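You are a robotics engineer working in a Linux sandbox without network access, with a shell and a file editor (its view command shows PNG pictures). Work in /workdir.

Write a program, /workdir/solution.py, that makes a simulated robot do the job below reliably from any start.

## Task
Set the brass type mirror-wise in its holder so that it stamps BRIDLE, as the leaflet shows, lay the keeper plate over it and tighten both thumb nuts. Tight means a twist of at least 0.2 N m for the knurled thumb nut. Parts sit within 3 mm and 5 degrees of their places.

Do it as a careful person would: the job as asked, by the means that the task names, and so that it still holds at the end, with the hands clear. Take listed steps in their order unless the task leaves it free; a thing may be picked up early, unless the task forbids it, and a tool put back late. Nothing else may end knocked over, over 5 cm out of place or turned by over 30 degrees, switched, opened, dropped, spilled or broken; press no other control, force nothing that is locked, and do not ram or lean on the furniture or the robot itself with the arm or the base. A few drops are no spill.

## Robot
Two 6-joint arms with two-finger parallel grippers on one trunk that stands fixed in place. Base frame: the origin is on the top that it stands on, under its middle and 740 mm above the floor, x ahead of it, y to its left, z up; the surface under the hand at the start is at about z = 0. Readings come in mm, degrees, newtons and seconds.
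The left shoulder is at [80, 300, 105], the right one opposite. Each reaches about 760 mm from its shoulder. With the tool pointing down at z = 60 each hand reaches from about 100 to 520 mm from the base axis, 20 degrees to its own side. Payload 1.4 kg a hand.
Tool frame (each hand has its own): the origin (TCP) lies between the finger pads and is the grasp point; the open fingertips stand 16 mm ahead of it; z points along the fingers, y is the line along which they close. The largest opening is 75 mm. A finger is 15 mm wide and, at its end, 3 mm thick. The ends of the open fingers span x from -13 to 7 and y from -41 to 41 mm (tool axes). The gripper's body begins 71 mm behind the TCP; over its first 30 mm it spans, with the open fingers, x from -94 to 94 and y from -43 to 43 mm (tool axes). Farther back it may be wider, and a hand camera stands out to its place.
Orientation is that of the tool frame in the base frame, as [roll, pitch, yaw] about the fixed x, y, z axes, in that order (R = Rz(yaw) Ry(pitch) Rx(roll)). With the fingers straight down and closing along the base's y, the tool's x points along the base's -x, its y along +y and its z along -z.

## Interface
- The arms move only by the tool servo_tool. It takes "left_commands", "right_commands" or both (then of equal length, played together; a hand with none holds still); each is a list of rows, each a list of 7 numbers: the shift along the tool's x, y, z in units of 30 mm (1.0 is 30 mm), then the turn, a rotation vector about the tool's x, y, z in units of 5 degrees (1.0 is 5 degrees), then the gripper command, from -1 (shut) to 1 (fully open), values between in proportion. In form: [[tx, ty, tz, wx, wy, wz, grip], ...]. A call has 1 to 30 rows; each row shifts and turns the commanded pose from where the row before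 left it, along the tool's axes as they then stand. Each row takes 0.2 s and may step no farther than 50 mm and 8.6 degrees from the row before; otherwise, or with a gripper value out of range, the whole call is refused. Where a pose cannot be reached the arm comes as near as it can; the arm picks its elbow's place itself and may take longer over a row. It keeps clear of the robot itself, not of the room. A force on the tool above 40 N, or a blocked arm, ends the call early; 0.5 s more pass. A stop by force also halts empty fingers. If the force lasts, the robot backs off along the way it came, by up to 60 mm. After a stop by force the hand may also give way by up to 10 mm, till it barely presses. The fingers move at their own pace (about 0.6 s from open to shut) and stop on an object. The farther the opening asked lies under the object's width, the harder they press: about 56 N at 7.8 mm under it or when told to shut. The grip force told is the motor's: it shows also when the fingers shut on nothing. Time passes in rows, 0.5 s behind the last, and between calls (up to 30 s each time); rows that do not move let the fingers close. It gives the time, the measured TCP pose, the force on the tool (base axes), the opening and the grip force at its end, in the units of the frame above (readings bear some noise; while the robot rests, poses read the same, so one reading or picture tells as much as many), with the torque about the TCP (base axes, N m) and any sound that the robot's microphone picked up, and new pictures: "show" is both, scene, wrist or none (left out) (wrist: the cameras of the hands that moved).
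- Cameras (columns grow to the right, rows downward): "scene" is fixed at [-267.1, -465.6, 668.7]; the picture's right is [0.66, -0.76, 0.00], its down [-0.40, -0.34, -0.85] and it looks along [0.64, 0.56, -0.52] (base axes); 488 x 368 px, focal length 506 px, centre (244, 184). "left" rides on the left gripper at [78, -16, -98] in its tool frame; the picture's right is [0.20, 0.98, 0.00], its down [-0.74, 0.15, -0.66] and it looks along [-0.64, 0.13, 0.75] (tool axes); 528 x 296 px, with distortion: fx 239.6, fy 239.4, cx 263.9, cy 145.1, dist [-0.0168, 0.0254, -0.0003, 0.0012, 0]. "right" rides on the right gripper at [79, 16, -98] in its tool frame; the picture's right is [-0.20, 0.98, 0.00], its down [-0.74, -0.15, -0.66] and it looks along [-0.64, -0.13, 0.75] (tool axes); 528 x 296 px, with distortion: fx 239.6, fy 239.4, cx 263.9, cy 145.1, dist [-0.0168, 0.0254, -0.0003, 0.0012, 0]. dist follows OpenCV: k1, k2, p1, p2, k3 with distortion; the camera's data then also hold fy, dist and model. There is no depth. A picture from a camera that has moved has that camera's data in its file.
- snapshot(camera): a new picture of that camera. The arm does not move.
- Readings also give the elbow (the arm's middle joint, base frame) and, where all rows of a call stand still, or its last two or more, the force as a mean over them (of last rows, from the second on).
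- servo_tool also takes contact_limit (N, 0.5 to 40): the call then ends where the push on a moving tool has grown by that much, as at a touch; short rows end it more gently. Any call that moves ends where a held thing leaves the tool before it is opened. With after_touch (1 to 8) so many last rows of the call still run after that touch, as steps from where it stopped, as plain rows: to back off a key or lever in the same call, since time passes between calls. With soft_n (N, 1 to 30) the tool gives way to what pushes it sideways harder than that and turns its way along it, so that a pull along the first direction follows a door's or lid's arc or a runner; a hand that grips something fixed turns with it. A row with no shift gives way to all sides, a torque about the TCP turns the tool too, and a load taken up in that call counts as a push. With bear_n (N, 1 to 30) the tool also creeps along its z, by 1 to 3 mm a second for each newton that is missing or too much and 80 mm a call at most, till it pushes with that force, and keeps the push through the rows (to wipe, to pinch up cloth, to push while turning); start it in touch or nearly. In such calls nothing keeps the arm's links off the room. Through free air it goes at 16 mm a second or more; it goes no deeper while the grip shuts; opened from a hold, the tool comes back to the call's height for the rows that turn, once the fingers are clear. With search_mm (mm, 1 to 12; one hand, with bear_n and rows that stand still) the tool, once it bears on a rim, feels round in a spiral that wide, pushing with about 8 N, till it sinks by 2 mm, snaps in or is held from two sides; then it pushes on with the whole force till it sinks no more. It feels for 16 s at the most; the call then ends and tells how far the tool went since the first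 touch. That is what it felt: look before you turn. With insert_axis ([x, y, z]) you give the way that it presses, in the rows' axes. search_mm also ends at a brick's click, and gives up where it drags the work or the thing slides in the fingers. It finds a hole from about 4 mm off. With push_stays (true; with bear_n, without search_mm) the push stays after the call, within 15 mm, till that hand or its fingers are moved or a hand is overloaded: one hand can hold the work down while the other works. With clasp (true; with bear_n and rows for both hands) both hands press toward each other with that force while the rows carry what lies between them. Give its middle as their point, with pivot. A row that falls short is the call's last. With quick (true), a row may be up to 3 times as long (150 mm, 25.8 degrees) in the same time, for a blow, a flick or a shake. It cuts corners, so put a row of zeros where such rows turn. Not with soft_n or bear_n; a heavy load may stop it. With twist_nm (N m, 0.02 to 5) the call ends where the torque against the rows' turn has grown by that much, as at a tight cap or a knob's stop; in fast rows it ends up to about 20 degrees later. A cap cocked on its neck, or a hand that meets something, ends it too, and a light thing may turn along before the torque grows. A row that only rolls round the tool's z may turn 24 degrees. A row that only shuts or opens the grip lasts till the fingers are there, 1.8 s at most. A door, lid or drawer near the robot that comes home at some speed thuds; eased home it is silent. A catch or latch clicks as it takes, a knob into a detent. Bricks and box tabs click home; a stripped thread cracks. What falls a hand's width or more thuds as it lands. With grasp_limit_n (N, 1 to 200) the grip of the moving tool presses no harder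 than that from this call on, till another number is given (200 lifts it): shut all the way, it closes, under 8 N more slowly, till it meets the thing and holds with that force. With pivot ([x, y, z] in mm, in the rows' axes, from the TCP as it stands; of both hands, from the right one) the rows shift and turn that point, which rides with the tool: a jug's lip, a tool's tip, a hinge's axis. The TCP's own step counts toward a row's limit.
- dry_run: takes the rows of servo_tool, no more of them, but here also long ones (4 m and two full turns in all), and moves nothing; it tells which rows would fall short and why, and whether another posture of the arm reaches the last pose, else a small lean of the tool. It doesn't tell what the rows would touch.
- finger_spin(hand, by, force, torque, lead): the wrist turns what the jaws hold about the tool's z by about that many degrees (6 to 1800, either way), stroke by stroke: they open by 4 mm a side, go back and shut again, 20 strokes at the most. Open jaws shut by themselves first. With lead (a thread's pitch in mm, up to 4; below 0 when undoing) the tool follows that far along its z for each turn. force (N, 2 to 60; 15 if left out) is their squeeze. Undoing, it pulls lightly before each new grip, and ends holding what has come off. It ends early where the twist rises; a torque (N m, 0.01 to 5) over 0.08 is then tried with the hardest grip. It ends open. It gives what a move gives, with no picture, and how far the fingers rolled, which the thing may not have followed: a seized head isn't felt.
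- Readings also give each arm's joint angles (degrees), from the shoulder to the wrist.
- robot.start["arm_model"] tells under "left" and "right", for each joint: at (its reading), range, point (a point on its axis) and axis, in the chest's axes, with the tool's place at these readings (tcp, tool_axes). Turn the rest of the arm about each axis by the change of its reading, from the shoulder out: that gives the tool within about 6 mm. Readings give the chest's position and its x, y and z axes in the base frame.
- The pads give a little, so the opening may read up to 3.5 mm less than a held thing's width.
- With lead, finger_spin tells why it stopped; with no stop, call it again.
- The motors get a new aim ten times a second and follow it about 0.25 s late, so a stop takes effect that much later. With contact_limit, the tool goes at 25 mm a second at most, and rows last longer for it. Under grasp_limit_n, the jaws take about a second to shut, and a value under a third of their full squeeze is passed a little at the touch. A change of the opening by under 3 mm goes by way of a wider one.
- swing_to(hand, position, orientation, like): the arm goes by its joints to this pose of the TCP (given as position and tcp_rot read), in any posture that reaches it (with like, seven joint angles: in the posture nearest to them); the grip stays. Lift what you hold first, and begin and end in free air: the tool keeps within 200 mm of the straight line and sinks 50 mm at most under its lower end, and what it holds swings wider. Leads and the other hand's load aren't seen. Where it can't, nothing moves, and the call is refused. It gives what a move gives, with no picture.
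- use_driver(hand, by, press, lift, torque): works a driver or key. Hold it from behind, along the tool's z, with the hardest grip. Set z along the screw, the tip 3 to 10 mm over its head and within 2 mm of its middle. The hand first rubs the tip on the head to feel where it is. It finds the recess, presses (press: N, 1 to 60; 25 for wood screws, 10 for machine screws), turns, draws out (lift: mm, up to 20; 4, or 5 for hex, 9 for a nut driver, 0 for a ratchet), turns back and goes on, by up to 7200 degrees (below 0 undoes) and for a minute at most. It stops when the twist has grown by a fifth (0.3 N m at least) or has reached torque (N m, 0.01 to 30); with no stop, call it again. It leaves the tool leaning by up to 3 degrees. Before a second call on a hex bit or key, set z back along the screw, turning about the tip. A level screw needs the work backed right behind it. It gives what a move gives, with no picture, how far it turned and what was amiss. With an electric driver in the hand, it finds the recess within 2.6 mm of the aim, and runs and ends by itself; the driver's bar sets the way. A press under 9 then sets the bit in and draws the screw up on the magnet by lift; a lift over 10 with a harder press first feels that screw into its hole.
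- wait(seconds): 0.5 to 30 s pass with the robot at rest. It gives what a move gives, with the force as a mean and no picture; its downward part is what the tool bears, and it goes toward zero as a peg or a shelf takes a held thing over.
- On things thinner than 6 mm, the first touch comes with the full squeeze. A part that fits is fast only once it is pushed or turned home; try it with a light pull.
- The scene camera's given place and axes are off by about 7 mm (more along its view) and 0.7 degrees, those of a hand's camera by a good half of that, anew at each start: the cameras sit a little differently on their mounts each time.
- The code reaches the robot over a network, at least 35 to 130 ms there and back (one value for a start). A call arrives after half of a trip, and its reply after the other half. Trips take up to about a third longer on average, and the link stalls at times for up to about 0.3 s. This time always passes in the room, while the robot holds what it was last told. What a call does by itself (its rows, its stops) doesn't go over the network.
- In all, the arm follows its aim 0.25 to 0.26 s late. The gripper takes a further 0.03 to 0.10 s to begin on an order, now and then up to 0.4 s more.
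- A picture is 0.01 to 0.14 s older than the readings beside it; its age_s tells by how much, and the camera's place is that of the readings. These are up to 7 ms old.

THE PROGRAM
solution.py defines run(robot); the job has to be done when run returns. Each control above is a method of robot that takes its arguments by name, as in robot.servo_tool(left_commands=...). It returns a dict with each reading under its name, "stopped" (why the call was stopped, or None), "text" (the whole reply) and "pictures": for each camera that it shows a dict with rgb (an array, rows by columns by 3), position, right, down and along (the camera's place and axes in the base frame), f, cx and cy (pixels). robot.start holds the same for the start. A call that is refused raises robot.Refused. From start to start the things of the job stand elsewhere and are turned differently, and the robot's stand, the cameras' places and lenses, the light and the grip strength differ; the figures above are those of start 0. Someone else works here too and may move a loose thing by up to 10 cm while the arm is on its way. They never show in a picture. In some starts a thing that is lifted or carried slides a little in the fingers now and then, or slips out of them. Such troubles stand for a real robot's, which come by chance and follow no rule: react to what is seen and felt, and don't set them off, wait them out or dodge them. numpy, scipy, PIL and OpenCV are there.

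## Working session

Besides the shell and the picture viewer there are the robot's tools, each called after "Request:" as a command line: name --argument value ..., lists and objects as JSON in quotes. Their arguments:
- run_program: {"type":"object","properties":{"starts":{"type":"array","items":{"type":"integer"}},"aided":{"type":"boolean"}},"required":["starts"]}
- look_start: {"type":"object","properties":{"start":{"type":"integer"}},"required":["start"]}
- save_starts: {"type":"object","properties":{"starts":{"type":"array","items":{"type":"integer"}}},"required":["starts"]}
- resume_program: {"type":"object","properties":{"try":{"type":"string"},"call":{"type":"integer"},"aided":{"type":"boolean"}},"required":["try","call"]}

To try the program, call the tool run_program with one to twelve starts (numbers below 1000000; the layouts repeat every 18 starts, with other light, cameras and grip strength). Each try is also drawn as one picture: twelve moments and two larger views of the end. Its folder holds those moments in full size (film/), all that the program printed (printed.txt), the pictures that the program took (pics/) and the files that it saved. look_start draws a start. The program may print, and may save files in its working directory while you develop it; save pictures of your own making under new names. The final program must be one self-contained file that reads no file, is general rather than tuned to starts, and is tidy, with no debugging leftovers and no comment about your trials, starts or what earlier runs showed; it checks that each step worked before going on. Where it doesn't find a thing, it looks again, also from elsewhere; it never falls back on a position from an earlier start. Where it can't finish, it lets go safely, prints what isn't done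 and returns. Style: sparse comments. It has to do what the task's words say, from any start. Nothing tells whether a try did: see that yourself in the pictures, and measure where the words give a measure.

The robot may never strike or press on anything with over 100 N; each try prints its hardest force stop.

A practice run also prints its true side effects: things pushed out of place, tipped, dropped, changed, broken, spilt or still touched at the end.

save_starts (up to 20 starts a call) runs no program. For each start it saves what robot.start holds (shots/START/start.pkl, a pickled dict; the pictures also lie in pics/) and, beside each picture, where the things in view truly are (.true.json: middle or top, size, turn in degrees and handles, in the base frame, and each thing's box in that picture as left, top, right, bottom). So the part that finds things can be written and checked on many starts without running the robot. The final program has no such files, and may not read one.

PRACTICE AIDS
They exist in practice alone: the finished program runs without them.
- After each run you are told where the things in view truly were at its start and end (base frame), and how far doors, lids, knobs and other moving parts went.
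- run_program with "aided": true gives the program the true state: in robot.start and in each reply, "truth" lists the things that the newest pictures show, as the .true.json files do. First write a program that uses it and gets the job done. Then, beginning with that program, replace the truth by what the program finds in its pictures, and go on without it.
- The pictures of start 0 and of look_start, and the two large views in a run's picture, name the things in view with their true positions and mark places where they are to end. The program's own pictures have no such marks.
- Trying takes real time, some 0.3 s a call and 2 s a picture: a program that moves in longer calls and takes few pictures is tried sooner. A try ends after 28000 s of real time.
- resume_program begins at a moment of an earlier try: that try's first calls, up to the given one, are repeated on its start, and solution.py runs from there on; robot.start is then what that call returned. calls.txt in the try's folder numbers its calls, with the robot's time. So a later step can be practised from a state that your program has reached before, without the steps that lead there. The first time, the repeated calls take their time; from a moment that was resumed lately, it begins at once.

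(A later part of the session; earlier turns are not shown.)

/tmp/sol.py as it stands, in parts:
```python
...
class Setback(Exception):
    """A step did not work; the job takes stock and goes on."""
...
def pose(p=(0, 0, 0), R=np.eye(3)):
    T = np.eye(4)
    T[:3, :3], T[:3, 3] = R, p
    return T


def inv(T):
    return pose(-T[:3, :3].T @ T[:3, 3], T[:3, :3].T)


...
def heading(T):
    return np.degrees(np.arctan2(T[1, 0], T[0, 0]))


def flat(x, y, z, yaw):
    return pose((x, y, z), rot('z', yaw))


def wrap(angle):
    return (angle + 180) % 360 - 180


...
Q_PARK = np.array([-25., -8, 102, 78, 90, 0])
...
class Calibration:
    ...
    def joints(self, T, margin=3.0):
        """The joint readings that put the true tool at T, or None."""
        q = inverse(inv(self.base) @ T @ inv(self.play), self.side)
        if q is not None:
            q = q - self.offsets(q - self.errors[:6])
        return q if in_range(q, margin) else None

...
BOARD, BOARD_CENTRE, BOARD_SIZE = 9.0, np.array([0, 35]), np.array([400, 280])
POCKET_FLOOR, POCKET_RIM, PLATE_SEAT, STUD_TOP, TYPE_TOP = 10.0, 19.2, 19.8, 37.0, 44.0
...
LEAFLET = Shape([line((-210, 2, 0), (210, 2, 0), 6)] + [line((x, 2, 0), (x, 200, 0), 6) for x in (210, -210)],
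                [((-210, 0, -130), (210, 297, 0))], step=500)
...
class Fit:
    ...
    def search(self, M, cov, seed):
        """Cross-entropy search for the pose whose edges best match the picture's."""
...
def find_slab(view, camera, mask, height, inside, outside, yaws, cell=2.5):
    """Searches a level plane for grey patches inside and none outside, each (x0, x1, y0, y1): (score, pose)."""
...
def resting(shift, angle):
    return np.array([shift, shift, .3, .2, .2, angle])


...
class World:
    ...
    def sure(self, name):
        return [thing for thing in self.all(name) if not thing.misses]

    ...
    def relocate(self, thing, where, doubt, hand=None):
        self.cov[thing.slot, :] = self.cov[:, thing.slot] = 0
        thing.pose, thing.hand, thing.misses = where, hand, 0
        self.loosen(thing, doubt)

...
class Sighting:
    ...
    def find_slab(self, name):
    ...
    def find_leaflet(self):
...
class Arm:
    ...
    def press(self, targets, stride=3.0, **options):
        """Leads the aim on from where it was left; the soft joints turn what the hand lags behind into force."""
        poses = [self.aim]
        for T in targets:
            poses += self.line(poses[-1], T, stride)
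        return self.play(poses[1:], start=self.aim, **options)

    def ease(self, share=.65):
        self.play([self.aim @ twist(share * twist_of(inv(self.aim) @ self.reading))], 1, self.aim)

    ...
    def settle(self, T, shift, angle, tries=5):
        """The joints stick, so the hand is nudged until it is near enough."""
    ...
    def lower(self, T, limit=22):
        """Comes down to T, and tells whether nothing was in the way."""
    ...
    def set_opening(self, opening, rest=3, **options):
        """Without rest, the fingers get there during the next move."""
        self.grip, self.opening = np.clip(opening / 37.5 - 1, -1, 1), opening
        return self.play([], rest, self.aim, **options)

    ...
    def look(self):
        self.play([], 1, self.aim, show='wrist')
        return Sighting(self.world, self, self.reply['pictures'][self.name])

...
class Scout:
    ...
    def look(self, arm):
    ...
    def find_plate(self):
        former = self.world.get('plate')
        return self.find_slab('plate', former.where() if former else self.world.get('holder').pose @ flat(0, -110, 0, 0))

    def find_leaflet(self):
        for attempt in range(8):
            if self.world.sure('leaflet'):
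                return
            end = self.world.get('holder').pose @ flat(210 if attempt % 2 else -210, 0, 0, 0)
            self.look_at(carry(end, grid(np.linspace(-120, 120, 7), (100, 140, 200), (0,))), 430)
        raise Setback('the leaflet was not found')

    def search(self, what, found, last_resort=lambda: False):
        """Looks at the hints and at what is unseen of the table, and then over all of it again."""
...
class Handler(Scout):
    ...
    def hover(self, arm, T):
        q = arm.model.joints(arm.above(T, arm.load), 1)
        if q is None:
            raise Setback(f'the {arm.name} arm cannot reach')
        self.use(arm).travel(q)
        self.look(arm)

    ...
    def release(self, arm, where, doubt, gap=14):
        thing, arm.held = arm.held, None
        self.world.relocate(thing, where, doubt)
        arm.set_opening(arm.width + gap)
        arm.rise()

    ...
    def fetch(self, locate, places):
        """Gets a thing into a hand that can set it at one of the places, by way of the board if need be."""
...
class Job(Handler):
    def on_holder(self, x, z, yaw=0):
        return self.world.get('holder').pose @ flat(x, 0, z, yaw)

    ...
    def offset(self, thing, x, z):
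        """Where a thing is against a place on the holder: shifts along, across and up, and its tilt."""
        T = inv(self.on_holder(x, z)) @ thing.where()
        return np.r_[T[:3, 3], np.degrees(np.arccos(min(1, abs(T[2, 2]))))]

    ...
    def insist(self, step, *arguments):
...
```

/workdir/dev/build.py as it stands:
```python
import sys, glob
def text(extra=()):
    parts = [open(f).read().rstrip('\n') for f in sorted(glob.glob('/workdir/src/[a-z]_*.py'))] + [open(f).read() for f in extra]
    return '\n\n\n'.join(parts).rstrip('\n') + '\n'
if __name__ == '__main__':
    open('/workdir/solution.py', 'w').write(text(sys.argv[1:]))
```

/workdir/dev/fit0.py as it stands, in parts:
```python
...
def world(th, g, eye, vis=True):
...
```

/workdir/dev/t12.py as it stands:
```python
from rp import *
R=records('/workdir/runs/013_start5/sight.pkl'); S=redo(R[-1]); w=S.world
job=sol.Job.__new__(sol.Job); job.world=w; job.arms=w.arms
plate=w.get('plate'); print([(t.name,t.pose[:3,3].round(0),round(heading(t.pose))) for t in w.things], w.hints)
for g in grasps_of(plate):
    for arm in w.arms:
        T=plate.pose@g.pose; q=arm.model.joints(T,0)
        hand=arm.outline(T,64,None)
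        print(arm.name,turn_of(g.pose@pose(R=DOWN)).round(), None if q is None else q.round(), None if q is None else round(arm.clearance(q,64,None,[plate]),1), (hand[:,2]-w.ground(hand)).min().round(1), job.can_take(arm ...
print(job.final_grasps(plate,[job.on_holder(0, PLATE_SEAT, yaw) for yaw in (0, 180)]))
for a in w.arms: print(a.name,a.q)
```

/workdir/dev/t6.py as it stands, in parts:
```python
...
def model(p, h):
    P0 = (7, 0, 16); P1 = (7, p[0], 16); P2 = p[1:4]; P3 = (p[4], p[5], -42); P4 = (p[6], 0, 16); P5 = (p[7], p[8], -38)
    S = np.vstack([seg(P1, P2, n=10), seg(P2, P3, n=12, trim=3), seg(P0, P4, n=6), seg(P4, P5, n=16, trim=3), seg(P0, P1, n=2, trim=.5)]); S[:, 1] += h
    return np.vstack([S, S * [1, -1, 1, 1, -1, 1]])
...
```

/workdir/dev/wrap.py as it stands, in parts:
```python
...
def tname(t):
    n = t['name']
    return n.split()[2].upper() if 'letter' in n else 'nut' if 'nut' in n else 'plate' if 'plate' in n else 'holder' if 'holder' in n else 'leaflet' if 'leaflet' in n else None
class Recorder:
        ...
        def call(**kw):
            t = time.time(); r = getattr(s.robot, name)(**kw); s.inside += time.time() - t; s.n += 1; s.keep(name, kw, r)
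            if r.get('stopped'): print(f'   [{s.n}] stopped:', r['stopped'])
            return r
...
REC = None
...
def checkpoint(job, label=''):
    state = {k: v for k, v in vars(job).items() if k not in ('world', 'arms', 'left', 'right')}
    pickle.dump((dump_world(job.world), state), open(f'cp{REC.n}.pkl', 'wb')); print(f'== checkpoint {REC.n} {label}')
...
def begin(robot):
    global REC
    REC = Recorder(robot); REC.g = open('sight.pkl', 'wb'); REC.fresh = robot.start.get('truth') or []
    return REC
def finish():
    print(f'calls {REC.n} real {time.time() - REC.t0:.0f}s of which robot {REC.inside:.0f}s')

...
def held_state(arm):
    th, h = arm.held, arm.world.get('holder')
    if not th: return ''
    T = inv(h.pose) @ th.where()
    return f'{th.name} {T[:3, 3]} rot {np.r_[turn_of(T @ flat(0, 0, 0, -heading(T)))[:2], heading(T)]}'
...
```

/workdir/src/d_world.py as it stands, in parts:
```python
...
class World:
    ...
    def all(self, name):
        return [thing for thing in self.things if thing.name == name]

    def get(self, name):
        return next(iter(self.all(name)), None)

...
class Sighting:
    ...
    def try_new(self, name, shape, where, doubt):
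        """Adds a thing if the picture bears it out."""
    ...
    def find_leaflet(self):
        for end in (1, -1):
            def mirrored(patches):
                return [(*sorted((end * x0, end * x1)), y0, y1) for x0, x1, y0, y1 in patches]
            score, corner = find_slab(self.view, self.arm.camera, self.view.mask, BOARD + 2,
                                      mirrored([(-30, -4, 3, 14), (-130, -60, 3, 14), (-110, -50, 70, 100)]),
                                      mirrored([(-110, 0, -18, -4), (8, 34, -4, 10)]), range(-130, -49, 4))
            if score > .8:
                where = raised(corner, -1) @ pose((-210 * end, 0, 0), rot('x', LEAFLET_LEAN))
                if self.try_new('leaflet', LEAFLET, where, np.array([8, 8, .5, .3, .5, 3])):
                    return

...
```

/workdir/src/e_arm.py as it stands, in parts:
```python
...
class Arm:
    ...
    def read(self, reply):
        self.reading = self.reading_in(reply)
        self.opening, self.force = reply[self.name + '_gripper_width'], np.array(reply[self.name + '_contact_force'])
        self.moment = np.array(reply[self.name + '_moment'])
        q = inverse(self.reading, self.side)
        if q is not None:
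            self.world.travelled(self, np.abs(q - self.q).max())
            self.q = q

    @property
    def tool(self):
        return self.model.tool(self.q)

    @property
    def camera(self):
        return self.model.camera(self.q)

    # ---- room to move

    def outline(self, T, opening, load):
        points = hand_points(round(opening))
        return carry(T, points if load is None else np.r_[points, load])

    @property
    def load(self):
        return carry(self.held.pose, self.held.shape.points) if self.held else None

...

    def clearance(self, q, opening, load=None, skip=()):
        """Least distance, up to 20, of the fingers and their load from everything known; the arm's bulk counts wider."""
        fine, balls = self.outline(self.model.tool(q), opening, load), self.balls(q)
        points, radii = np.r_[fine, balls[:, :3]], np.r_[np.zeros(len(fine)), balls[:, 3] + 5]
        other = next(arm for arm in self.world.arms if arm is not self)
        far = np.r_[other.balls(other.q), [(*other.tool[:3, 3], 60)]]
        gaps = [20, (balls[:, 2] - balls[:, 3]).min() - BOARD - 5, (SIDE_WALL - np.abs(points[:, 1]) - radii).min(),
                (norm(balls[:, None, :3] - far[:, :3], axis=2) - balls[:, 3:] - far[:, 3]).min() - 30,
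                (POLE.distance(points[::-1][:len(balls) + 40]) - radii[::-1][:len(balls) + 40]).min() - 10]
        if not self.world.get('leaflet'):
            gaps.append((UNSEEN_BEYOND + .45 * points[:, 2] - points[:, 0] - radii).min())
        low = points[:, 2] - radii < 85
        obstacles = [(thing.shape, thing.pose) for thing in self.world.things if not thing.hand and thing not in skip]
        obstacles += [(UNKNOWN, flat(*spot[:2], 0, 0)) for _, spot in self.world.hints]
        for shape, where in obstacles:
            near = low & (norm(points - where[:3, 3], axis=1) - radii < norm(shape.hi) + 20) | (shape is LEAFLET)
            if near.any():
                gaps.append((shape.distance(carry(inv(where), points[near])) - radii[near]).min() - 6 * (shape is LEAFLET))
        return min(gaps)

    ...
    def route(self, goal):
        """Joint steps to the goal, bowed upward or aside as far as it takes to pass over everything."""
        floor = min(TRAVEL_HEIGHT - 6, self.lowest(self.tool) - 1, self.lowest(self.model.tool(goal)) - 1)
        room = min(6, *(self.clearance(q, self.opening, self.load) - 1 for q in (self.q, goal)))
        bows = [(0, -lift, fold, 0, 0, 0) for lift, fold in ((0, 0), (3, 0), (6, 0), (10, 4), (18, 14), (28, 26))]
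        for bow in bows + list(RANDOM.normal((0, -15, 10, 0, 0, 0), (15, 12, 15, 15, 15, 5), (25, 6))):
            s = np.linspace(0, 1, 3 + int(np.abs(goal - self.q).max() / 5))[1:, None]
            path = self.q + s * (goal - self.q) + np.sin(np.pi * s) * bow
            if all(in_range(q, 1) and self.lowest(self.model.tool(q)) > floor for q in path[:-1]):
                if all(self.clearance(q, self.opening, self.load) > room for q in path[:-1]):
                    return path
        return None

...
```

```bash
cd /workdir; python3 - <<'E'
import re
p='src/e_arm.py'; s=open(p).read()
s=s.replace('''    def clearance(self, q, opening, load=None, skip=()):
        """Least distance, up to 20, of the fingers and their load from everything known; the arm's bulk counts wider."""
        fine, balls = self.outline(self.model.tool(q), opening, load), self.balls(q)
        points, radii = np.r_[fine, balls[:, :3]], np.r_[np.zeros(len(fine)), balls[:, 3] + 5]
        other = next(arm for arm in self.world.arms if arm is not self)
        far = np.r_[other.balls(other.q), [(*other.tool[:3, 3], 60)]]
''','''    @property
    def other(self):
        return next(arm for arm in self.world.arms if arm is not self)

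    def clearance(self, q, opening, load=None, skip=(), other_q=Q_PARK):
        """Least distance, up to 20, of the fingers and their load from everything known; the arm's bulk counts wider."""
        fine, balls = self.outline(self.model.tool(q), opening, load), self.balls(q)
        points, radii = np.r_[fine, balls[:, :3]], np.r_[np.zeros(len(fine)), balls[:, 3] + 5]
        far = np.r_[self.other.balls(other_q), [(*self.other.model.tool(other_q)[:3, 3], 60)]]
''')
s=s.replace('''        room = min(6, *(self.clearance(q, self.opening, self.load) - 1 for q in (self.q, goal)))
''','''        gap = functools.partial(self.clearance, opening=self.opening, load=self.load, other_q=self.other.q)
        room = min(6, gap(self.q) - 1, gap(goal) - 1)
''')
s=s.replace('''                if all(self.clearance(q, self.opening, self.load) > room for q in path[:-1]):''','''                if all(gap(q) > room for q in path[:-1]):''')
open(p,'w').write(s)
p='src/d_world.py'; s=open(p).read()
s=s.replace('''                if self.try_new('leaflet', LEAFLET, where, np.array([8, 8, .5, .3, .5, 3])):
                    return''','''                behind_holder = abs((inv(self.world.get('holder').pose) @ where)[0, 3]) < 70
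                if behind_holder and self.try_new('leaflet', LEAFLET, where, np.array([8, 8, .5, .3, .5, 3])):
                    return''')
open(p,'w').write(s)
E
python3 - <<'E'
import json
for s in (0,2,11,16):
    for t in json.load(open(f'/workdir/shots/{s}/pics/000_scene.true.json'))['things']:
        if 'letter' not in t['name']: print(s,{k:v for k,v in t.items() if k!='box'})
E
cd dev; python3 t12.py | head -8; python3 t11.py 012_start2 | tail -1
```

```text
0 {'name': 'slotted keeper plate', 'centre': [285.0, 185.0, 23.0], 'size': [232.0, 46.0, 8.0], 'yaw': -90.0, 'tilt': 0, 'foot_top_z': [19.0, 27.0]}
0 {'name': 'knurled thumb nut', 'centre': [478.0, 207.0, 15.0], 'size': [28.0, 26.0, 12.0], 'yaw': -5.0, 'tilt': 0, 'foot_top_z': [9.0, 21.0]}
0 {'name': 'knurled thumb nut', 'centre': [438.0, -254.0, 15.0], 'size': [28.0, 26.0, 12.0], 'yaw': 26.0, 'tilt': 0, 'foot_top_z': [9.0, 21.0]}
0 {'name': 'steel type holder', 'centre': [415.0, 135.0, 28.0], 'size': [236.0, 58.0, 37.0], 'yaw': -90.0, 'tilt': 0, 'foot_top_z': [9.0, 46.0]}
0 {'name': 'brass type work board', 'centre': [450.0, 135.0, 10.0], 'size': [800.0, 560.0, 19.0], 'yaw': -90.0, 'tilt': 0, 'foot_top_z': [0.0, 19.0]}
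0 {'name': 'brass type leaflet', 'centre': [629.0, 135.0, 142.0], 'size': [420.0, 193.0, 265.0], 'yaw': -90.0, 'tilt': 0, 'foot_top_z': [9.0, 274.0]}
2 {'name': 'slotted keeper plate', 'centre': [335.0, 135.0, 23.0], 'size': [232.0, 46.0, 8.0], 'yaw': -90.0, 'tilt': 0, 'foot_top_z': [19.0, 27.0]}
2 {'name': 'knurled thumb nut', 'centre': [547.0, 305.0, 15.0], 'size': [28.0, 26.0, 12.0], 'yaw': 160.0, 'tilt': 0, 'foot_top_z': [9.0, 21.0]}
2 {'name': 'knurled thumb nut', 'centre': [483.0, -306.0, 15.0], 'size': [28.0, 26.0, 12.0], 'yaw': -112.0, 'tilt': 0, 'foot_top_z': [9.0, 21.0]}
2 {'name': 'steel type holder', 'centre': [465.0, 85.0, 28.0], 'size': [236.0, 58.0, 37.0], 'yaw': -90.0, 'tilt': 0, 'foot_top_z': [9.0, 46.0]}
2 {'name': 'brass type work board', 'centre': [500.0, 85.0, 10.0], 'size': [800.0, 560.0, 19.0], 'yaw': -90.0, 'tilt': 0, 'foot_top_z': [0.0, 19.0]}
2 {'name': 'brass type leaflet', 'centre': [679.0, 85.0, 142.0], 'size': [420.0, 193.0, 265.0], 'yaw': -90.0, 'tilt': 0, 'foot_top_z': [9.0, 274.0]}
11 {'name': 'slotted keeper plate', 'centre': [235.0, 185.0, 23.0], 'size': [232.0, 46.0, 8.0], 'yaw': -90.0, 'tilt': 0, 'foot_top_z': [19.0, 27.0]}
11 {'name': 'knurled thumb nut', 'centre': [182.0, 210.0, 15.0], 'size': [28.0, 26.0, 12.0], 'yaw': 172.0, 'tilt': 0, 'foot_top_z': [9.0, 21.0]}
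11 {'name': 'knurled thumb nut', 'centre': [132.0, -70.0, 15.0], 'size': [28.0, 26.0, 12.0], 'yaw': 79.0, 'tilt': 0, 'foot_top_z': [9.0, 21.0]}
11 {'name': 'steel type holder', 'centre': [365.0, 135.0, 28.0], 'size': [236.0, 58.0, 37.0], 'yaw': -90.0, 'tilt': 0, 'foot_top_z': [9.0, 46.0]}
11 {'name': 'brass type work board', 'centre': [400.0, 135.0, 10.0], 'size': [800.0, 560.0, 19.0], 'yaw': -90.0, 'tilt': 0, 'foot_top_z': [0.0, 19.0]}
11 {'name': 'brass type leaflet', 'centre': [579.0, 135.0, 142.0], 'size': [420.0, 193.0, 265.0], 'yaw': -90.0, 'tilt': 0, 'foot_top_z': [9.0, 274.0]}
11 {'name': 'coiled belt strap', 'centre': [647.0, 276.0, 446.0], 'size': [74.0, 74.0, 32.0], 'yaw': -113.0, 'tilt': 0, 'foot_top_z': [430.0, 462.0]}
11 {'name': 'coiled belt strap', 'centre': [647.0, 182.0, 443.0], 'size': [70.0, 70.0, 25.0], 'yaw': -46.0, 'tilt': 0, 'foot_top_z': [430.0, 455.0]}
16 {'name': 'slotted keeper plate', 'centre': [335.0, 185.0, 23.0], 'size': [232.0, 46.0, 8.0], 'yaw': -90.0, 'tilt': 0, 'foot_top_z': [19.0, 27.0]}
16 {'name': 'knurled thumb nut', 'centre': [511.0, 293.0, 15.0], 'size': [28.0, 26.0, 12.0], 'yaw': -66.0, 'tilt': 0, 'foot_top_z': [9.0, 21.0]}
16 {'name': 'knurled thumb nut', 'centre': [369.0, -234.0, 15.0], 'size': [28.0, 26.0, 12.0], 'yaw': 87.0, 'tilt': 0, 'foot_top_z': [9.0, 21.0]}
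16 {'name': 'steel type holder', 'centre': [465.0, 135.0, 28.0], 'size': [236.0, 58.0, 37.0], 'yaw': -90.0, 'tilt': 0, 'foot_top_z': [9.0, 46.0]}
16 {'name': 'brass type work board', 'centre': [500.0, 135.0, 10.0], 'size': [800.0, 560.0, 19.0], 'yaw': -90.0, 'tilt': 0, 'foot_top_z': [0.0, 19.0]}
16 {'name': 'brass type leaflet', 'centre': [679.0, 135.0, 142.0], 'size': [420.0, 193.0, 265.0], 'yaw': -90.0, 'tilt': 0, 'foot_top_z': [9.0, 274.0]}
[('holder', array([453.,  91.,   9.]), -90), ('leaflet', array([568.,  99.,  10.]), -93), ('nut', array([386.,  66.,   9.]), 0), ('nut', array([425., 259.,   9.]), 0), ('plate', array([323., 140.,  19.]), -90), ('E', array([259.,  92.,   9.]), 141)] [('block', array([444.98, 324.66,  24.  ])), ('block', array([529.36, 260.07,  24.  ]))]
left [0. 0. 0.] [ 38.  16. 107.  57.  90. -52.] 16.5 9.5 True
right [0. 0. 0.] None None 9.5 False
left [  0.   0. 180.] [ 24.   7. 118.  55.  90. 114.] 20 9.5 False
right [  0.   0. 180.] None None 9.5 False
left [ 0. 10.  0.] [ 42.  23. 100.  64.  97. -48.] 10.3 9.5 True
right [ 0. 10.  0.] None None 9.5 False
left [  0. -10.   0.] [ 33.  11. 112.  51.  82. -56.] 20 9.5 True
012_start2 K [(-1.0, 0.16), (2.5, -0.2), (-1.1, 0.15), (1.2, -0.22), (0.3, -0.19), (0.1, -0.06)] std dq [2.77 2.72 5.1  4.39 5.07 1.87]
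```

```bash
cd /workdir; cat > dev/x5.py <<'E'
def tr(kind):
    return [(t['centre'], t['yaw'], t['tilt'], {k: v for k, v in t.items() if k not in ('name', 'centre', 'yaw', 'tilt', 'size', 'box', 'foot_top_z')}) for t in REC.fresh if tname(t) == kind]

def run(robot):
    robot = begin(robot)
    try:
        job = Job(robot)
        for arm in job.arms: arm.set_opening(0)
        job.find_slab('holder', flat(420, 110, BOARD, -90)); job.find_leaflet()
        first = job.world.sure('nut') and abs(job.world.get('nut').pose[1, 3] - 207) < 20
        if not first: job.insist(plate_test, job)
        nut_test(job, first)
    except Exception: traceback.print_exc(file=sys.stdout)
    finish()

def nut_test(job, own):
    def locate():
        job.search('a nut', lambda: job.world.sure('nut')); return max(job.world.sure('nut'), key=lambda n: (bool(n.hand), n.pose[1, 3]))
    def aim(z, yaw, dx=0, dy=0): return job.on_holder(-100, z) @ flat(dx, dy, 0, yaw) @ inv(nut.pose)
    arm, place = job.insist(job.fetch, locate, lambda: [job.on_holder(-100, 30, y) for y in range(0, 360, 30)])
    nut = arm.held
    yaws = [y for y in range(0, 360, 10) if arm.model.joints(aim(37, y), 8) is not None]
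    print(yaws); y0 = max(yaws, key=lambda y: arm.model.joints(aim(37, y), 8)[5]); print(y0, arm.model.joints(aim(37, y0)))
    job.hover(arm, aim(37, y0)); print(tr('nut')); arm.lower(aim(STUD_TOP + 10, y0)); job.look(arm); print(held_state(arm), arm.opening, tr('nut')); checkpoint(job, 'over stud')
    arm.settle(aim(STUD_TOP + 3, y0), .6, 1, 6); job.look(arm); print(held_state(arm), tr('nut'))
    arm.aim = arm.reading
    arm.press([aim(STUD_TOP - 4, y0)]); arm.press([aim(STUD_TOP - 10, y0)]); job.look(arm); print(held_state(arm), tr('nut')); checkpoint(job, 'on stud')
    if own:
        for k in range(1, 5):
            arm.press([aim(STUD_TOP - 10, y0 - 45 * k + d) for d in (30, 15, 0)], 8); print(arm.reply['text'].split('\n')[-1][:200])
        job.look(arm); print(held_state(arm), tr('nut')); checkpoint(job, 'turned')
    arm.ease()
    arm.held = None; job.world.relocate(nut, job.on_holder(-100, 33), resting(1, .1))
    for k in range(4):
        arm.call('finger_spin', hand=arm.name, by=900, force=15, torque=.4, lead=1)
        print([l for l in arm.reply['text'].split('\n') if not l.startswith((arm.other.name, 'chest'))])
        arm.grip = arm.opening / 37.5 - 1; arm.aim = arm.reading
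        job.look(arm); print(tr('nut')); checkpoint(job, 'spun')

def plate_test(job):
    plate = job.find_plate()
    arm, place = job.fetch(job.find_plate, lambda: [job.on_holder(0, PLATE_SEAT, yaw) for yaw in (0, 180)])
    plate = arm.held
    job.hover(arm, place @ inv(plate.pose)); print(held_state(arm), arm.opening, tr('plate')); checkpoint(job, 'hover')
    yaw = wrap(heading(place) - heading(job.on_holder(0, 0)))
    def aim(z, dx=0, dy=0): return job.on_holder(0, z) @ flat(dx, dy, 0, yaw) @ inv(plate.pose)
    arm.settle(aim(TYPE_TOP + 4), 1, .5); job.look(arm); print(held_state(arm), tr('plate'))
    arm.settle(aim(STUD_TOP + 3), .6, .3); job.look(arm); print(held_state(arm), tr('plate'))
    arm.aim = arm.reading
    arm.press([aim(STUD_TOP - 6)]); arm.press([aim(PLATE_SEAT - 5)]); job.look(arm); print(held_state(arm), tr('plate'))
    if job.offset(plate, 0, PLATE_SEAT)[2] < 4:
        arm.ease(); job.release(arm, place, resting(1, .5)); job.look(arm); print(tr('plate'))
    else: raise Setback('plate not down')
E
python3 dev/build.py dev/wrap.py dev/x5.py
```

```text
(no output)
```

Request:
run_program --starts '[0,5,11,1]' --aided true

```text
start 0: the program ran to its end; ended at 286 s after 71 calls; force stops 0; side effects: ty holder is still touched; picture: runs/014_start0/film.png
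truly, at the start (base frame, mm): brass letter b block middle [238.0, 26.0, 26.0], turned 53.0 degrees; brass letter r block middle [501.0, 318.0, 26.0], turned -38.0 degrees; brass letter i block middle [412.0, -124.0, 26.0], turned 80.0 degrees; brass letter d block middle [439.0, 458.0, 26.0], turned -64.0 degrees; brass letter l block middle [352.0, 51.0, 26.0], turned 85.0 degrees; brass letter e block middle [355.0, 187.0, 26.0], turned 27.0 degrees; slotted keeper plate middle [285.0, 185.0, 23.0], turned -90.0 degrees; knurled thumb nut middle [478.0, 207.0, 15.0], turned -5.0 degrees; knurled thumb nut middle [438.0, -254.0, 15.0], turned 26.0 degrees; brass letter t block middle [410.0, 370.0, 26.0], turned -97.0 degrees; steel type holder middle [415.0, 135.0, 28.0], turned -90.0 degrees; brass type work board middle [450.0, 135.0, 10.0], turned -90.0 degrees; brass letter h block middle [270.0, -170.0, 26.0], turned -84.0 degrees; brass letter p block middle [270.0, 440.0, 26.0], turned -95.0 degrees; brass type leaflet middle [629.0, 135.0, 142.0], turned -90.0 degrees
truly, at the end (base frame, mm): brass letter b block middle [238.0, 26.0, 26.0], turned 53.0 degrees; brass letter r block middle [501.0, 318.0, 26.0], turned -38.0 degrees; brass letter d block middle [439.0, 458.0, 26.0], turned -64.0 degrees; brass letter l block middle [352.0, 51.0, 26.0], turned 84.0 degrees; brass letter e block middle [355.0, 187.0, 26.0], turned 27.0 degrees; slotted keeper plate middle [285.0, 185.0, 23.0], turned -90.0 degrees; knurled thumb nut middle [409.0, 234.0, 44.0], turned 157.0 degrees; brass letter t block middle [410.0, 370.0, 26.0], turned -97.0 degrees; steel type holder middle [412.0, 134.0, 28.0], turned -88.0 degrees; brass type work board middle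 [450.0, 135.0, 10.0], turned -90.0 degrees; brass type leaflet middle [629.0, 135.0, 142.0], turned -90.0 degrees; brass letter p block middle [270.0, 440.0, 26.0], turned -95.0 degrees
 61.7, 89.1, -59.2]', 'left_elbow: [180.6, 266.8, 344.4]', 'fingers rolled: 900.0', 'strokes: 6']
  [65] pic 18 l 0.2s holder 0.4,-2.5,-0.4,0 | E 0.5,-2.5,-0.1,-0 | nut!! | plate 0.3,-2.7,-0.5,-0 | B -0.1,-3.2,-0.1,0 | nut 0.7,-0.3,1.8,0 | R 1.2,-2.0,-0.1,-0 hints [('block', [263.0, 436.0])]
[([414.0, 235.0, 46.0], -174.0, 0, {}), ([373.0, -81.0, 15.0], -120.0, 180, {})]
== checkpoint 65 spun
['time_s: 249.2', 'left_position: [413.7, 232.7, 48.5]', 'left_tcp_rot: [178.1, 1.3, 76.4]', 'left_contact_force: [0.3, -0.3, 0.2]', 'left_mean force: [0.28, -0.09, 0.21]', 'left_moment: [-0.01, -0.01, 0.01]', 'left_gripper_width: 63.8', 'left_finger_force: 0.1', 'left_joint angles: [17.2, 19.6, 0.0, 98.8, 59.6, 88.8, -86.4]', 'left_elbow: [165.4, 265.2, 352.6]', 'fingers rolled: 750.0', 'strokes: 5']
  [67] pic 19 l 0.4s holder 0.3,-2.6,-0.3,0 | L 0.6,-2.9,-0.1,1 | plate 0.1,-2.7,-0.4,-0 | nut -0.2,-0.1,3.6,0 hints [('block', [263.0, 436.0])]
[([415.0, 235.0, 44.0], 155.0, 0, {}), ([373.0, -81.0, 15.0], -120.0, 180, {})]
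== checkpoint 67 spun
   [68] stopped: the grip shut on nothing
['time_s: 280.5', 'left_position: [434.1, 251.3, 44.8]', 'left_tcp_rot: [-175.3, 5.0, -113.8]', 'left_contact_force: [3.5, 2.0, 1.0]', 'left_moment: [-0.03, 0.03, 0.02]', 'left_gripper_width: 24.7', 'left_finger_force: 1.7', 'left_joint angles: [2.5, 22.5, 0.0, 95.4, 55.9, 93.0, 68.3]', 'left_elbow: [182.7, 297.4, 349.0]', 'fingers rolled: 9.0', 'strokes: 1', 'stopped: the grip shut on nothing']
  [69] pic 20 l 0.4s holder 2.3,-2.6,-0.3,-1 | leaflet@535,134,-90 | nut 1.3,-5.6,3.3,0 hints [('block', [263.0, 436.0])]
[([411.0, 235.0, 44.0], 157.0, 0, {}), ([373.0, -81.0, 15.0], -120.0, 180, {})]
== checkpoint 69 spun
   [70] stopped: the jaws are shut, and hold nothing
['time_s: 285.2', 'left_position: [440.0, 256.1, 45.3]', 'left_tcp_rot: [-174.7, 6.2, -113.1]', 'left_contact_force: [1.2, 1.6, 0.3]', 'left_mean force: [1.43, 1.84, -0.03]', 'left_moment: [0.03, -0.05, 0.01]', 'left_gripper_width: 0.0', 'left_finger_force: 16.1', 'left_joint angles: [2.1, 22.7, 0.0, 94.9, 55.1, 93.8, 68.5]', 'left_elbow: [184.3, 293.1, 348.3]', 'fingers rolled: 0.0', 'strokes: 0', 'stopped: the jaws are shut, and hold nothing']
  [71] pic 21 l 0.4s holder 0.7,-3.0,-0.2,-0 | leaflet@535,134,-90 | nut 2.2,-5.2,3.3,0 | R 1.2,-2.0,-0.0,-1 hints [('block', [263.0, 436.0])]
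[([409.0, 234.0, 44.0], 157.0, 0, {}), ([373.0, -81.0, 15.0], -120.0, 180, {})]
== checkpoint 71 spun
calls 71 real 731s of which robot 718s

start 5: the program ran to its end; ended at 285 s after 74 calls; force stops 0; side effects: ty holder is still touched; ty keeper is still touched; picture: runs/014_start5/film.png
truly, at the start (base frame, mm): brass letter r block middle [236.0, 286.0, 26.0], turned 111.0 degrees; brass letter i block middle [543.0, -122.0, 26.0], turned -143.0 degrees; brass letter d block middle [550.0, 258.0, 26.0], turned 58.0 degrees; brass letter l block middle [464.0, -310.0, 26.0], turned 50.0 degrees; brass letter e block middle [271.0, 88.0, 26.0], turned 141.0 degrees; slotted keeper plate middle [335.0, 135.0, 23.0], turned -90.0 degrees; knurled thumb nut middle [438.0, 252.0, 15.0], turned 159.0 degrees; knurled thumb nut middle [398.0, 61.0, 15.0], turned -14.0 degrees; brass letter t block middle [460.0, 320.0, 26.0], turned -97.0 degrees; brass letter p block middle [320.0, 390.0, 26.0], turned -95.0 degrees; steel type holder middle [465.0, 85.0, 28.0], turned -90.0 degrees; brass type work board middle [500.0, 85.0, 10.0], turned -90.0 degrees; brass type leaflet middle [679.0, 85.0, 142.0], turned -90.0 degrees
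truly, at the end (base frame, mm): brass letter r block middle [236.0, 286.0, 26.0], turned 111.0 degrees; brass letter i block middle [543.0, -122.0, 26.0], turned -143.0 degrees; brass letter l block middle [464.0, -310.0, 26.0], turned 50.0 degrees; brass letter e block middle [271.0, 88.0, 26.0], turned 141.0 degrees; slotted keeper plate middle [465.0, 86.0, 33.0], turned 89.0 degrees; knurled thumb nut middle [465.0, 185.0, 47.0], turned -98.0 degrees; knurled thumb nut middle [398.0, 61.0, 15.0], turned -15.0 degrees; steel type holder middle [465.0, 85.0, 28.0], turned -90.0 degrees; brass type work board middle [500.0, 85.0, 10.0], turned -90.0 degrees; brass letter t block middle [460.0, 320.0, 26.0], turned -97.0 degrees; brass type leaflet middle [679.0, 85.0, 142.0], turned -90.0 degrees; brass letter h block middle [320.0, -220.0, 26.0], turned -84.0 degrees; brass letter p block middle [320.0, 390.0, 26.0], turned -95.0 degrees
.6, 31.0, 0.0, 80.0, 66.4, 87.4, -91.4]', 'left_elbow: [205.7, 242.7, 330.4]', 'fingers rolled: 464.0', 'strokes: 4']
  [68] pic 20 l 0.2s holder -15.5,0.1,-0.6,-1 | nut! | nut -14.3,0.9,-0.2,0 | plate -15.4,0.3,-0.5,-1 hints [('block', [215.0, 287.0])]
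[([465.0, 185.0, 48.0], 143.0, 0, {}), ([398.0, 61.0, 15.0], -15.0, 0, {})]
== checkpoint 68 spun
['time_s: 233.4', 'left_position: [464.6, 177.0, 54.9]', 'left_tcp_rot: [176.4, 2.8, 71.7]', 'left_contact_force: [0.2, 0.0, 0.4]', 'left_mean force: [0.51, -0.3, 0.4]', 'left_moment: [0.02, -0.02, 0.05]', 'left_gripper_width: 74.8', 'left_finger_force: 0.1', 'left_joint angles: [21.8, 31.6, 0.0, 79.7, 65.0, 87.4, -86.3]', 'left_elbow: [206.4, 243.7, 329.6]', 'fingers rolled: 240.0', 'strokes: 3']
  [70] pic 21 l 0.2s holder -15.4,-0.0,-0.6,-1 | nut -14.2,1.1,0.8,0 | plate -15.4,0.2,-0.5,0 hints [('block', [215.0, 287.0])]
[([465.0, 185.0, 47.0], -98.0, 0, {}), ([398.0, 61.0, 15.0], -15.0, 0, {})]
== checkpoint 70 spun
   [71] stopped: the grip shut on nothing
['time_s: 237.5', 'left_position: [462.1, 178.2, 55.0]', 'left_tcp_rot: [176.8, 3.1, 73.6]', 'left_contact_force: [1.6, -1.1, 1.1]', 'left_mean force: [0.64, -0.31, -0.01]', 'left_moment: [0.02, -0.03, -0.01]', 'left_gripper_width: 41.4', 'left_finger_force: 0.0', 'left_joint angles: [21.7, 31.5, 0.0, 79.7, 65.3, 87.2, -84.5]', 'left_elbow: [206.4, 243.7, 329.6]', 'fingers rolled: 0.0', 'strokes: 0', 'stopped: the grip shut on nothing']
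  [72] pic 22 l 0.1s holder -15.3,-0.1,-0.5,-0 | nut -14.4,1.1,0.8,0 | plate -15.3,0.2,-0.5,1 | E -14.8,1.8,-0.1,-1 hints [('block', [215.0, 287.0])]
[([465.0, 185.0, 47.0], -98.0, 0, {}), ([398.0, 61.0, 15.0], -15.0, 0, {})]
== checkpoint 72 spun
   [73] stopped: the grip shut on nothing
['time_s: 284.1', 'left_position: [464.4, 173.5, 45.5]', 'left_tcp_rot: [-177.0, 1.3, -179.8]', 'left_contact_force: [0.0, 0.0, 0.8]', 'left_mean force: [0.44, -0.36, 0.65]', 'left_moment: [0.01, 0.03, 0.15]', 'left_gripper_width: 54.9', 'left_finger_force: 12.2', 'left_joint angles: [14.8, 44.5, 0.0, 60.8, 72.7, 87.4, 15.1]', 'left_elbow: [258.3, 249.3, 294.3]', 'fingers rolled: 0.0', 'strokes: 0', 'stopped: the grip shut on nothing']
  [74] pic 23 l 0.2s holder -15.1,0.1,-0.5,-0 | leaflet@569,87,-90 | nut -14.5,0.8,0.6,0 | plate -15.2,-1.6,-0.5,1 | T -13.3,1.8,-0.1,-0 hints [('block', [215.0, 287.0])]
[([465.0, 185.0, 47.0], -98.0, 0, {}), ([398.0, 61.0, 15.0], -15.0, 0, {})]
== checkpoint 74 spun
calls 74 real 694s of which robot 685s

start 11: the program ran to its end; ended at 304 s after 72 calls; force stops 0; side effects: none; picture: runs/014_start11/film.png
truly, at the start (base frame, mm): brass letter b block middle [444.0, -163.0, 26.0], turned 152.0 degrees; brass letter r block middle [344.0, 444.0, 26.0], turned -129.0 degrees; brass letter i block middle [151.0, 36.0, 26.0], turned 22.0 degrees; brass letter d block middle [277.0, 501.0, 26.0], turned 106.0 degrees; brass letter l block middle [274.0, -249.0, 26.0], turned -147.0 degrees; brass letter e block middle [223.0, 345.0, 26.0], turned -171.0 degrees; slotted keeper plate middle [235.0, 185.0, 23.0], turned -90.0 degrees; knurled thumb nut middle [182.0, 210.0, 15.0], turned 172.0 degrees; knurled thumb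 nut middle [132.0, -70.0, 15.0], turned 79.0 degrees; brass letter t block middle [360.0, 370.0, 26.0], turned -97.0 degrees; steel type holder middle [365.0, 135.0, 28.0], turned -90.0 degrees; brass type work board middle [400.0, 135.0, 10.0], turned -90.0 degrees; brass type leaflet middle [579.0, 135.0, 142.0], turned -90.0 degrees; brass letter p block middle [220.0, 440.0, 26.0], turned -95.0 degrees; coiled belt strap middle [647.0, 276.0, 446.0], turned -113.0 degrees; coiled belt strap middle [647.0, 182.0, 443.0], turned -46.0 degrees
truly, at the end (base frame, mm): brass letter r block middle [344.0, 444.0, 26.0], turned -129.0 degrees; brass letter d block middle [277.0, 501.0, 26.0], turned 106.0 degrees; brass letter l block middle [274.0, -249.0, 26.0], turned -147.0 degrees; brass letter e block middle [223.0, 345.0, 26.0], turned -172.0 degrees; slotted keeper plate middle [365.0, 134.0, 33.0], turned -91.0 degrees; knurled thumb nut middle [365.0, 235.0, 47.0], turned 73.0 degrees; knurled thumb nut middle [132.0, -70.0, 15.0], turned 79.0 degrees; steel type holder middle [365.0, 135.0, 28.0], turned -90.0 degrees; brass type work board middle [400.0, 135.0, 10.0], turned -90.0 degrees; brass type leaflet middle [579.0, 135.0, 142.0], turned -90.0 degrees; brass letter p block middle [220.0, 440.0, 26.0], turned -95.0 degrees; brass letter h block middle [220.0, -170.0, 26.0], turned -84.0 degrees
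_contact_force: [-0.6, -1.3, 0.3]', 'left_mean force: [-0.52, 0.04, -0.29]', 'left_moment: [0.01, -0.02, 0.03]', 'left_gripper_width: 74.7', 'left_finger_force: 0.1', 'left_joint angles: [21.1, 12.3, 0.0, 108.1, 57.9, 91.0, -77.7]', 'left_elbow: [132.9, 270.5, 365.2]', 'fingers rolled: 22.0', 'strokes: 2', 'stopped: the twist at the wrist rose to the torque asked for']
  [70] pic 21 l 0.2s holder 6.0,2.3,-0.1,-0 | plate 6.7,0.3,-0.7,1 | nut 6.3,3.0,0.9,0 hints [('block', [249.0, 468.0]), ('block', [351.0, 448.0]), ('block', [223.0, 443.0])]
[([365.0, 235.0, 47.0], 73.0, 0, {}), ([132.0, -70.0, 15.0], 79.0, 0, {})]
== checkpoint 70 spun
   [71] stopped: the twist at the wrist rose to the torque asked for
['time_s: 303.9', 'left_position: [361.9, 231.0, 48.0]', 'left_tcp_rot: [-179.9, 0.0, -99.2]', 'left_contact_force: [0.0, 0.4, -0.1]', 'left_mean force: [0.63, -0.24, 0.03]', 'left_moment: [0.0, -0.01, 0.04]', 'left_gripper_width: 75.3', 'left_finger_force: 0.1', 'left_joint angles: [4.7, 10.7, 0.0, 110.6, 58.5, 90.0, 85.5]', 'left_elbow: [128.4, 292.8, 364.9]', 'fingers rolled: 1.0', 'strokes: 2', 'stopped: the twist at the wrist rose to the torque asked for']
Traceback (most recent call last):
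  File "solution.py", line 1726, in run
    nut_test(job, first)
    ~~~~~~~~^^^^^^^^^^^^
  File "solution.py", line 1752, in nut_test
    job.look(arm); print(tr('nut')); checkpoint(job, 'spun')
    ~~~~~~~~^^^^^
  File "solution.py", line 1274, in look
    sighting = arm.look()
  File "solution.py", line 1229, in look
    self.play([], 1, self.aim, show='wrist')
    ~~~~~~~~~^^^^^^^^^^^^^^^^^^^^^^^^^^^^^^^
  File "solution.py", line 1122, in play
    if self.call('servo_tool', **{self.name + '_commands': rows[first:first + 30]}, **wanted):
       ~~~~~~~~~^^^^^^^^^^^^^^^^^^^^^^^^^^^^^^^^^^^^^^^^^^^^^^^^^^^^^^^^^^^^^^^^^^^^^^^^^^^^^
  File "solution.py", line 1127, in call
    self.reply = getattr(self.robot, control)(**arguments)
                 ~~~~~~~~~~~~~~~~~~~~~~~~~~~~^^^^^^^^^^^^^
  File "solution.py", line 1627, in call
    t = time.time(); r = getattr(s.robot, name)(**kw); s.inside += time.time() - t; s.n += 1; s.keep(name, kw, r)
                         ~~~~~~~~~~~~~~~~~~~~~~^^^^^^
Refused: 1.008 is not a number from -1 to 1
calls 71 real 715s of which robot 700s

start 1: the program ran to its end; ended at 233 s after 57 calls; force stops 0; side effects: none; picture: runs/014_start1/film.png
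truly, at the start (base frame, mm): brass letter b block middle [438.0, -191.0, 26.0], turned -152.0 degrees; brass letter i block middle [469.0, -106.0, 26.0], turned 14.0 degrees; brass letter d block middle [208.0, 394.0, 26.0], turned -121.0 degrees; brass letter l block middle [342.0, -144.0, 26.0], turned -163.0 degrees; brass letter e block middle [494.0, 256.0, 26.0], turned 88.0 degrees; slotted keeper plate middle [285.0, 185.0, 23.0], turned -90.0 degrees; knurled thumb nut middle [481.0, 148.0, 15.0], turned -114.0 degrees; knurled thumb nut middle [310.0, 26.0, 15.0], turned -30.0 degrees; brass letter t block middle [410.0, 370.0, 26.0], turned -97.0 degrees; steel type holder middle [415.0, 135.0, 28.0], turned -90.0 degrees; brass type work board middle [450.0, 135.0, 10.0], turned -90.0 degrees; brass letter p block middle [270.0, 440.0, 26.0], turned -95.0 degrees; brass type leaflet middle [629.0, 135.0, 142.0], turned -90.0 degrees; coiled belt strap middle [697.0, 276.0, 446.0], turned -113.0 degrees
truly, at the end (base frame, mm): brass letter b block middle [438.0, -191.0, 26.0], turned -152.0 degrees; brass letter d block middle [208.0, 394.0, 26.0], turned -121.0 degrees; brass letter l block middle [342.0, -144.0, 26.0], turned -164.0 degrees; brass letter e block middle [494.0, 256.0, 26.0], turned 88.0 degrees; slotted keeper plate middle [416.0, 136.0, 33.0], turned -90.0 degrees; knurled thumb nut middle [415.0, 235.0, 47.0], turned 110.0 degrees; knurled thumb nut middle [310.0, 26.0, 15.0], turned -30.0 degrees; steel type holder middle [415.0, 135.0, 28.0], turned -90.0 degrees; brass type work board middle [450.0, 135.0, 10.0], turned -90.0 degrees; brass letter t block middle [410.0, 370.0, 26.0], turned -97.0 degrees; brass type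 leaflet middle [629.0, 135.0, 142.0], turned -90.0 degrees; brass letter p block middle [270.0, 440.0, 26.0], turned -95.0 degrees; brass letter h block middle [270.0, -170.0, 26.0], turned -84.0 degrees
t: [-177.9, 1.1, 67.2]', 'left_contact_force: [-0.7, -0.1, -0.3]', 'left_mean force: [-0.04, 0.0, -0.27]', 'left_moment: [-0.01, 0.0, 0.0]', 'left_gripper_width: 74.9', 'left_finger_force: 0.2', 'left_joint angles: [16.9, 22.4, 0.0, 93.9, 65.9, 89.1, -95.9]', 'left_elbow: [173.1, 264.1, 349.8]', 'fingers rolled: 635.0', 'strokes: 5']
  [55] pic 16 l 0.1s holder 3.5,6.0,-0.3,-1 | nut 0.0,7.3,-0.3,0 | plate 3.4,5.3,-0.4,-2 | nut 6.0,6.6,0.7,0 | E 6.5,3.9,0.0,-1 hints [('block', [465.0, -100.0]), ('block', [334.0, -121.0]), ('block', [425.0, -168.0]), ('block', [460.0, -68.0]), ('block', [297.0, 125.0]), ('block', [432.0, 366.0]), ('block', [520.0, 452.0])]
[([415.0, 235.0, 47.0], -15.0, 0, {}), ([310.0, 26.0, 15.0], -30.0, 0, {})]
== checkpoint 55 spun
['time_s: 232.2', 'left_position: [417.7, 235.0, 51.9]', 'left_tcp_rot: [-177.6, 1.0, 68.5]', 'left_contact_force: [-0.6, 0.5, -0.6]', 'left_mean force: [0.21, 0.02, -0.09]', 'left_moment: [0.0, -0.03, 0.01]', 'left_gripper_width: 75.1', 'left_finger_force: 0.1', 'left_joint angles: [16.9, 22.7, 0.0, 93.8, 66.0, 89.2, -94.7]', 'left_elbow: [175.4, 262.5, 347.8]', 'fingers rolled: 236.0', 'strokes: 3']
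Traceback (most recent call last):
  File "solution.py", line 1726, in run
    nut_test(job, first)
    ~~~~~~~~^^^^^^^^^^^^
  File "solution.py", line 1752, in nut_test
    job.look(arm); print(tr('nut')); checkpoint(job, 'spun')
    ~~~~~~~~^^^^^
  File "solution.py", line 1274, in look
    sighting = arm.look()
  File "solution.py", line 1229, in look
    self.play([], 1, self.aim, show='wrist')
    ~~~~~~~~~^^^^^^^^^^^^^^^^^^^^^^^^^^^^^^^
  File "solution.py", line 1122, in play
    if self.call('servo_tool', **{self.name + '_commands': rows[first:first + 30]}, **wanted):
       ~~~~~~~~~^^^^^^^^^^^^^^^^^^^^^^^^^^^^^^^^^^^^^^^^^^^^^^^^^^^^^^^^^^^^^^^^^^^^^^^^^^^^^
  File "solution.py", line 1127, in call
    self.reply = getattr(self.robot, control)(**arguments)
                 ~~~~~~~~~~~~~~~~~~~~~~~~~~~~^^^^^^^^^^^^^
  File "solution.py", line 1627, in call
    t = time.time(); r = getattr(s.robot, name)(**kw); s.inside += time.time() - t; s.n += 1; s.keep(name, kw, r)
                         ~~~~~~~~~~~~~~~~~~~~~~^^^^^^
Refused: 1.0026666666666664 is not a number from -1 to 1
calls 56 real 591s of which robot 578s
```

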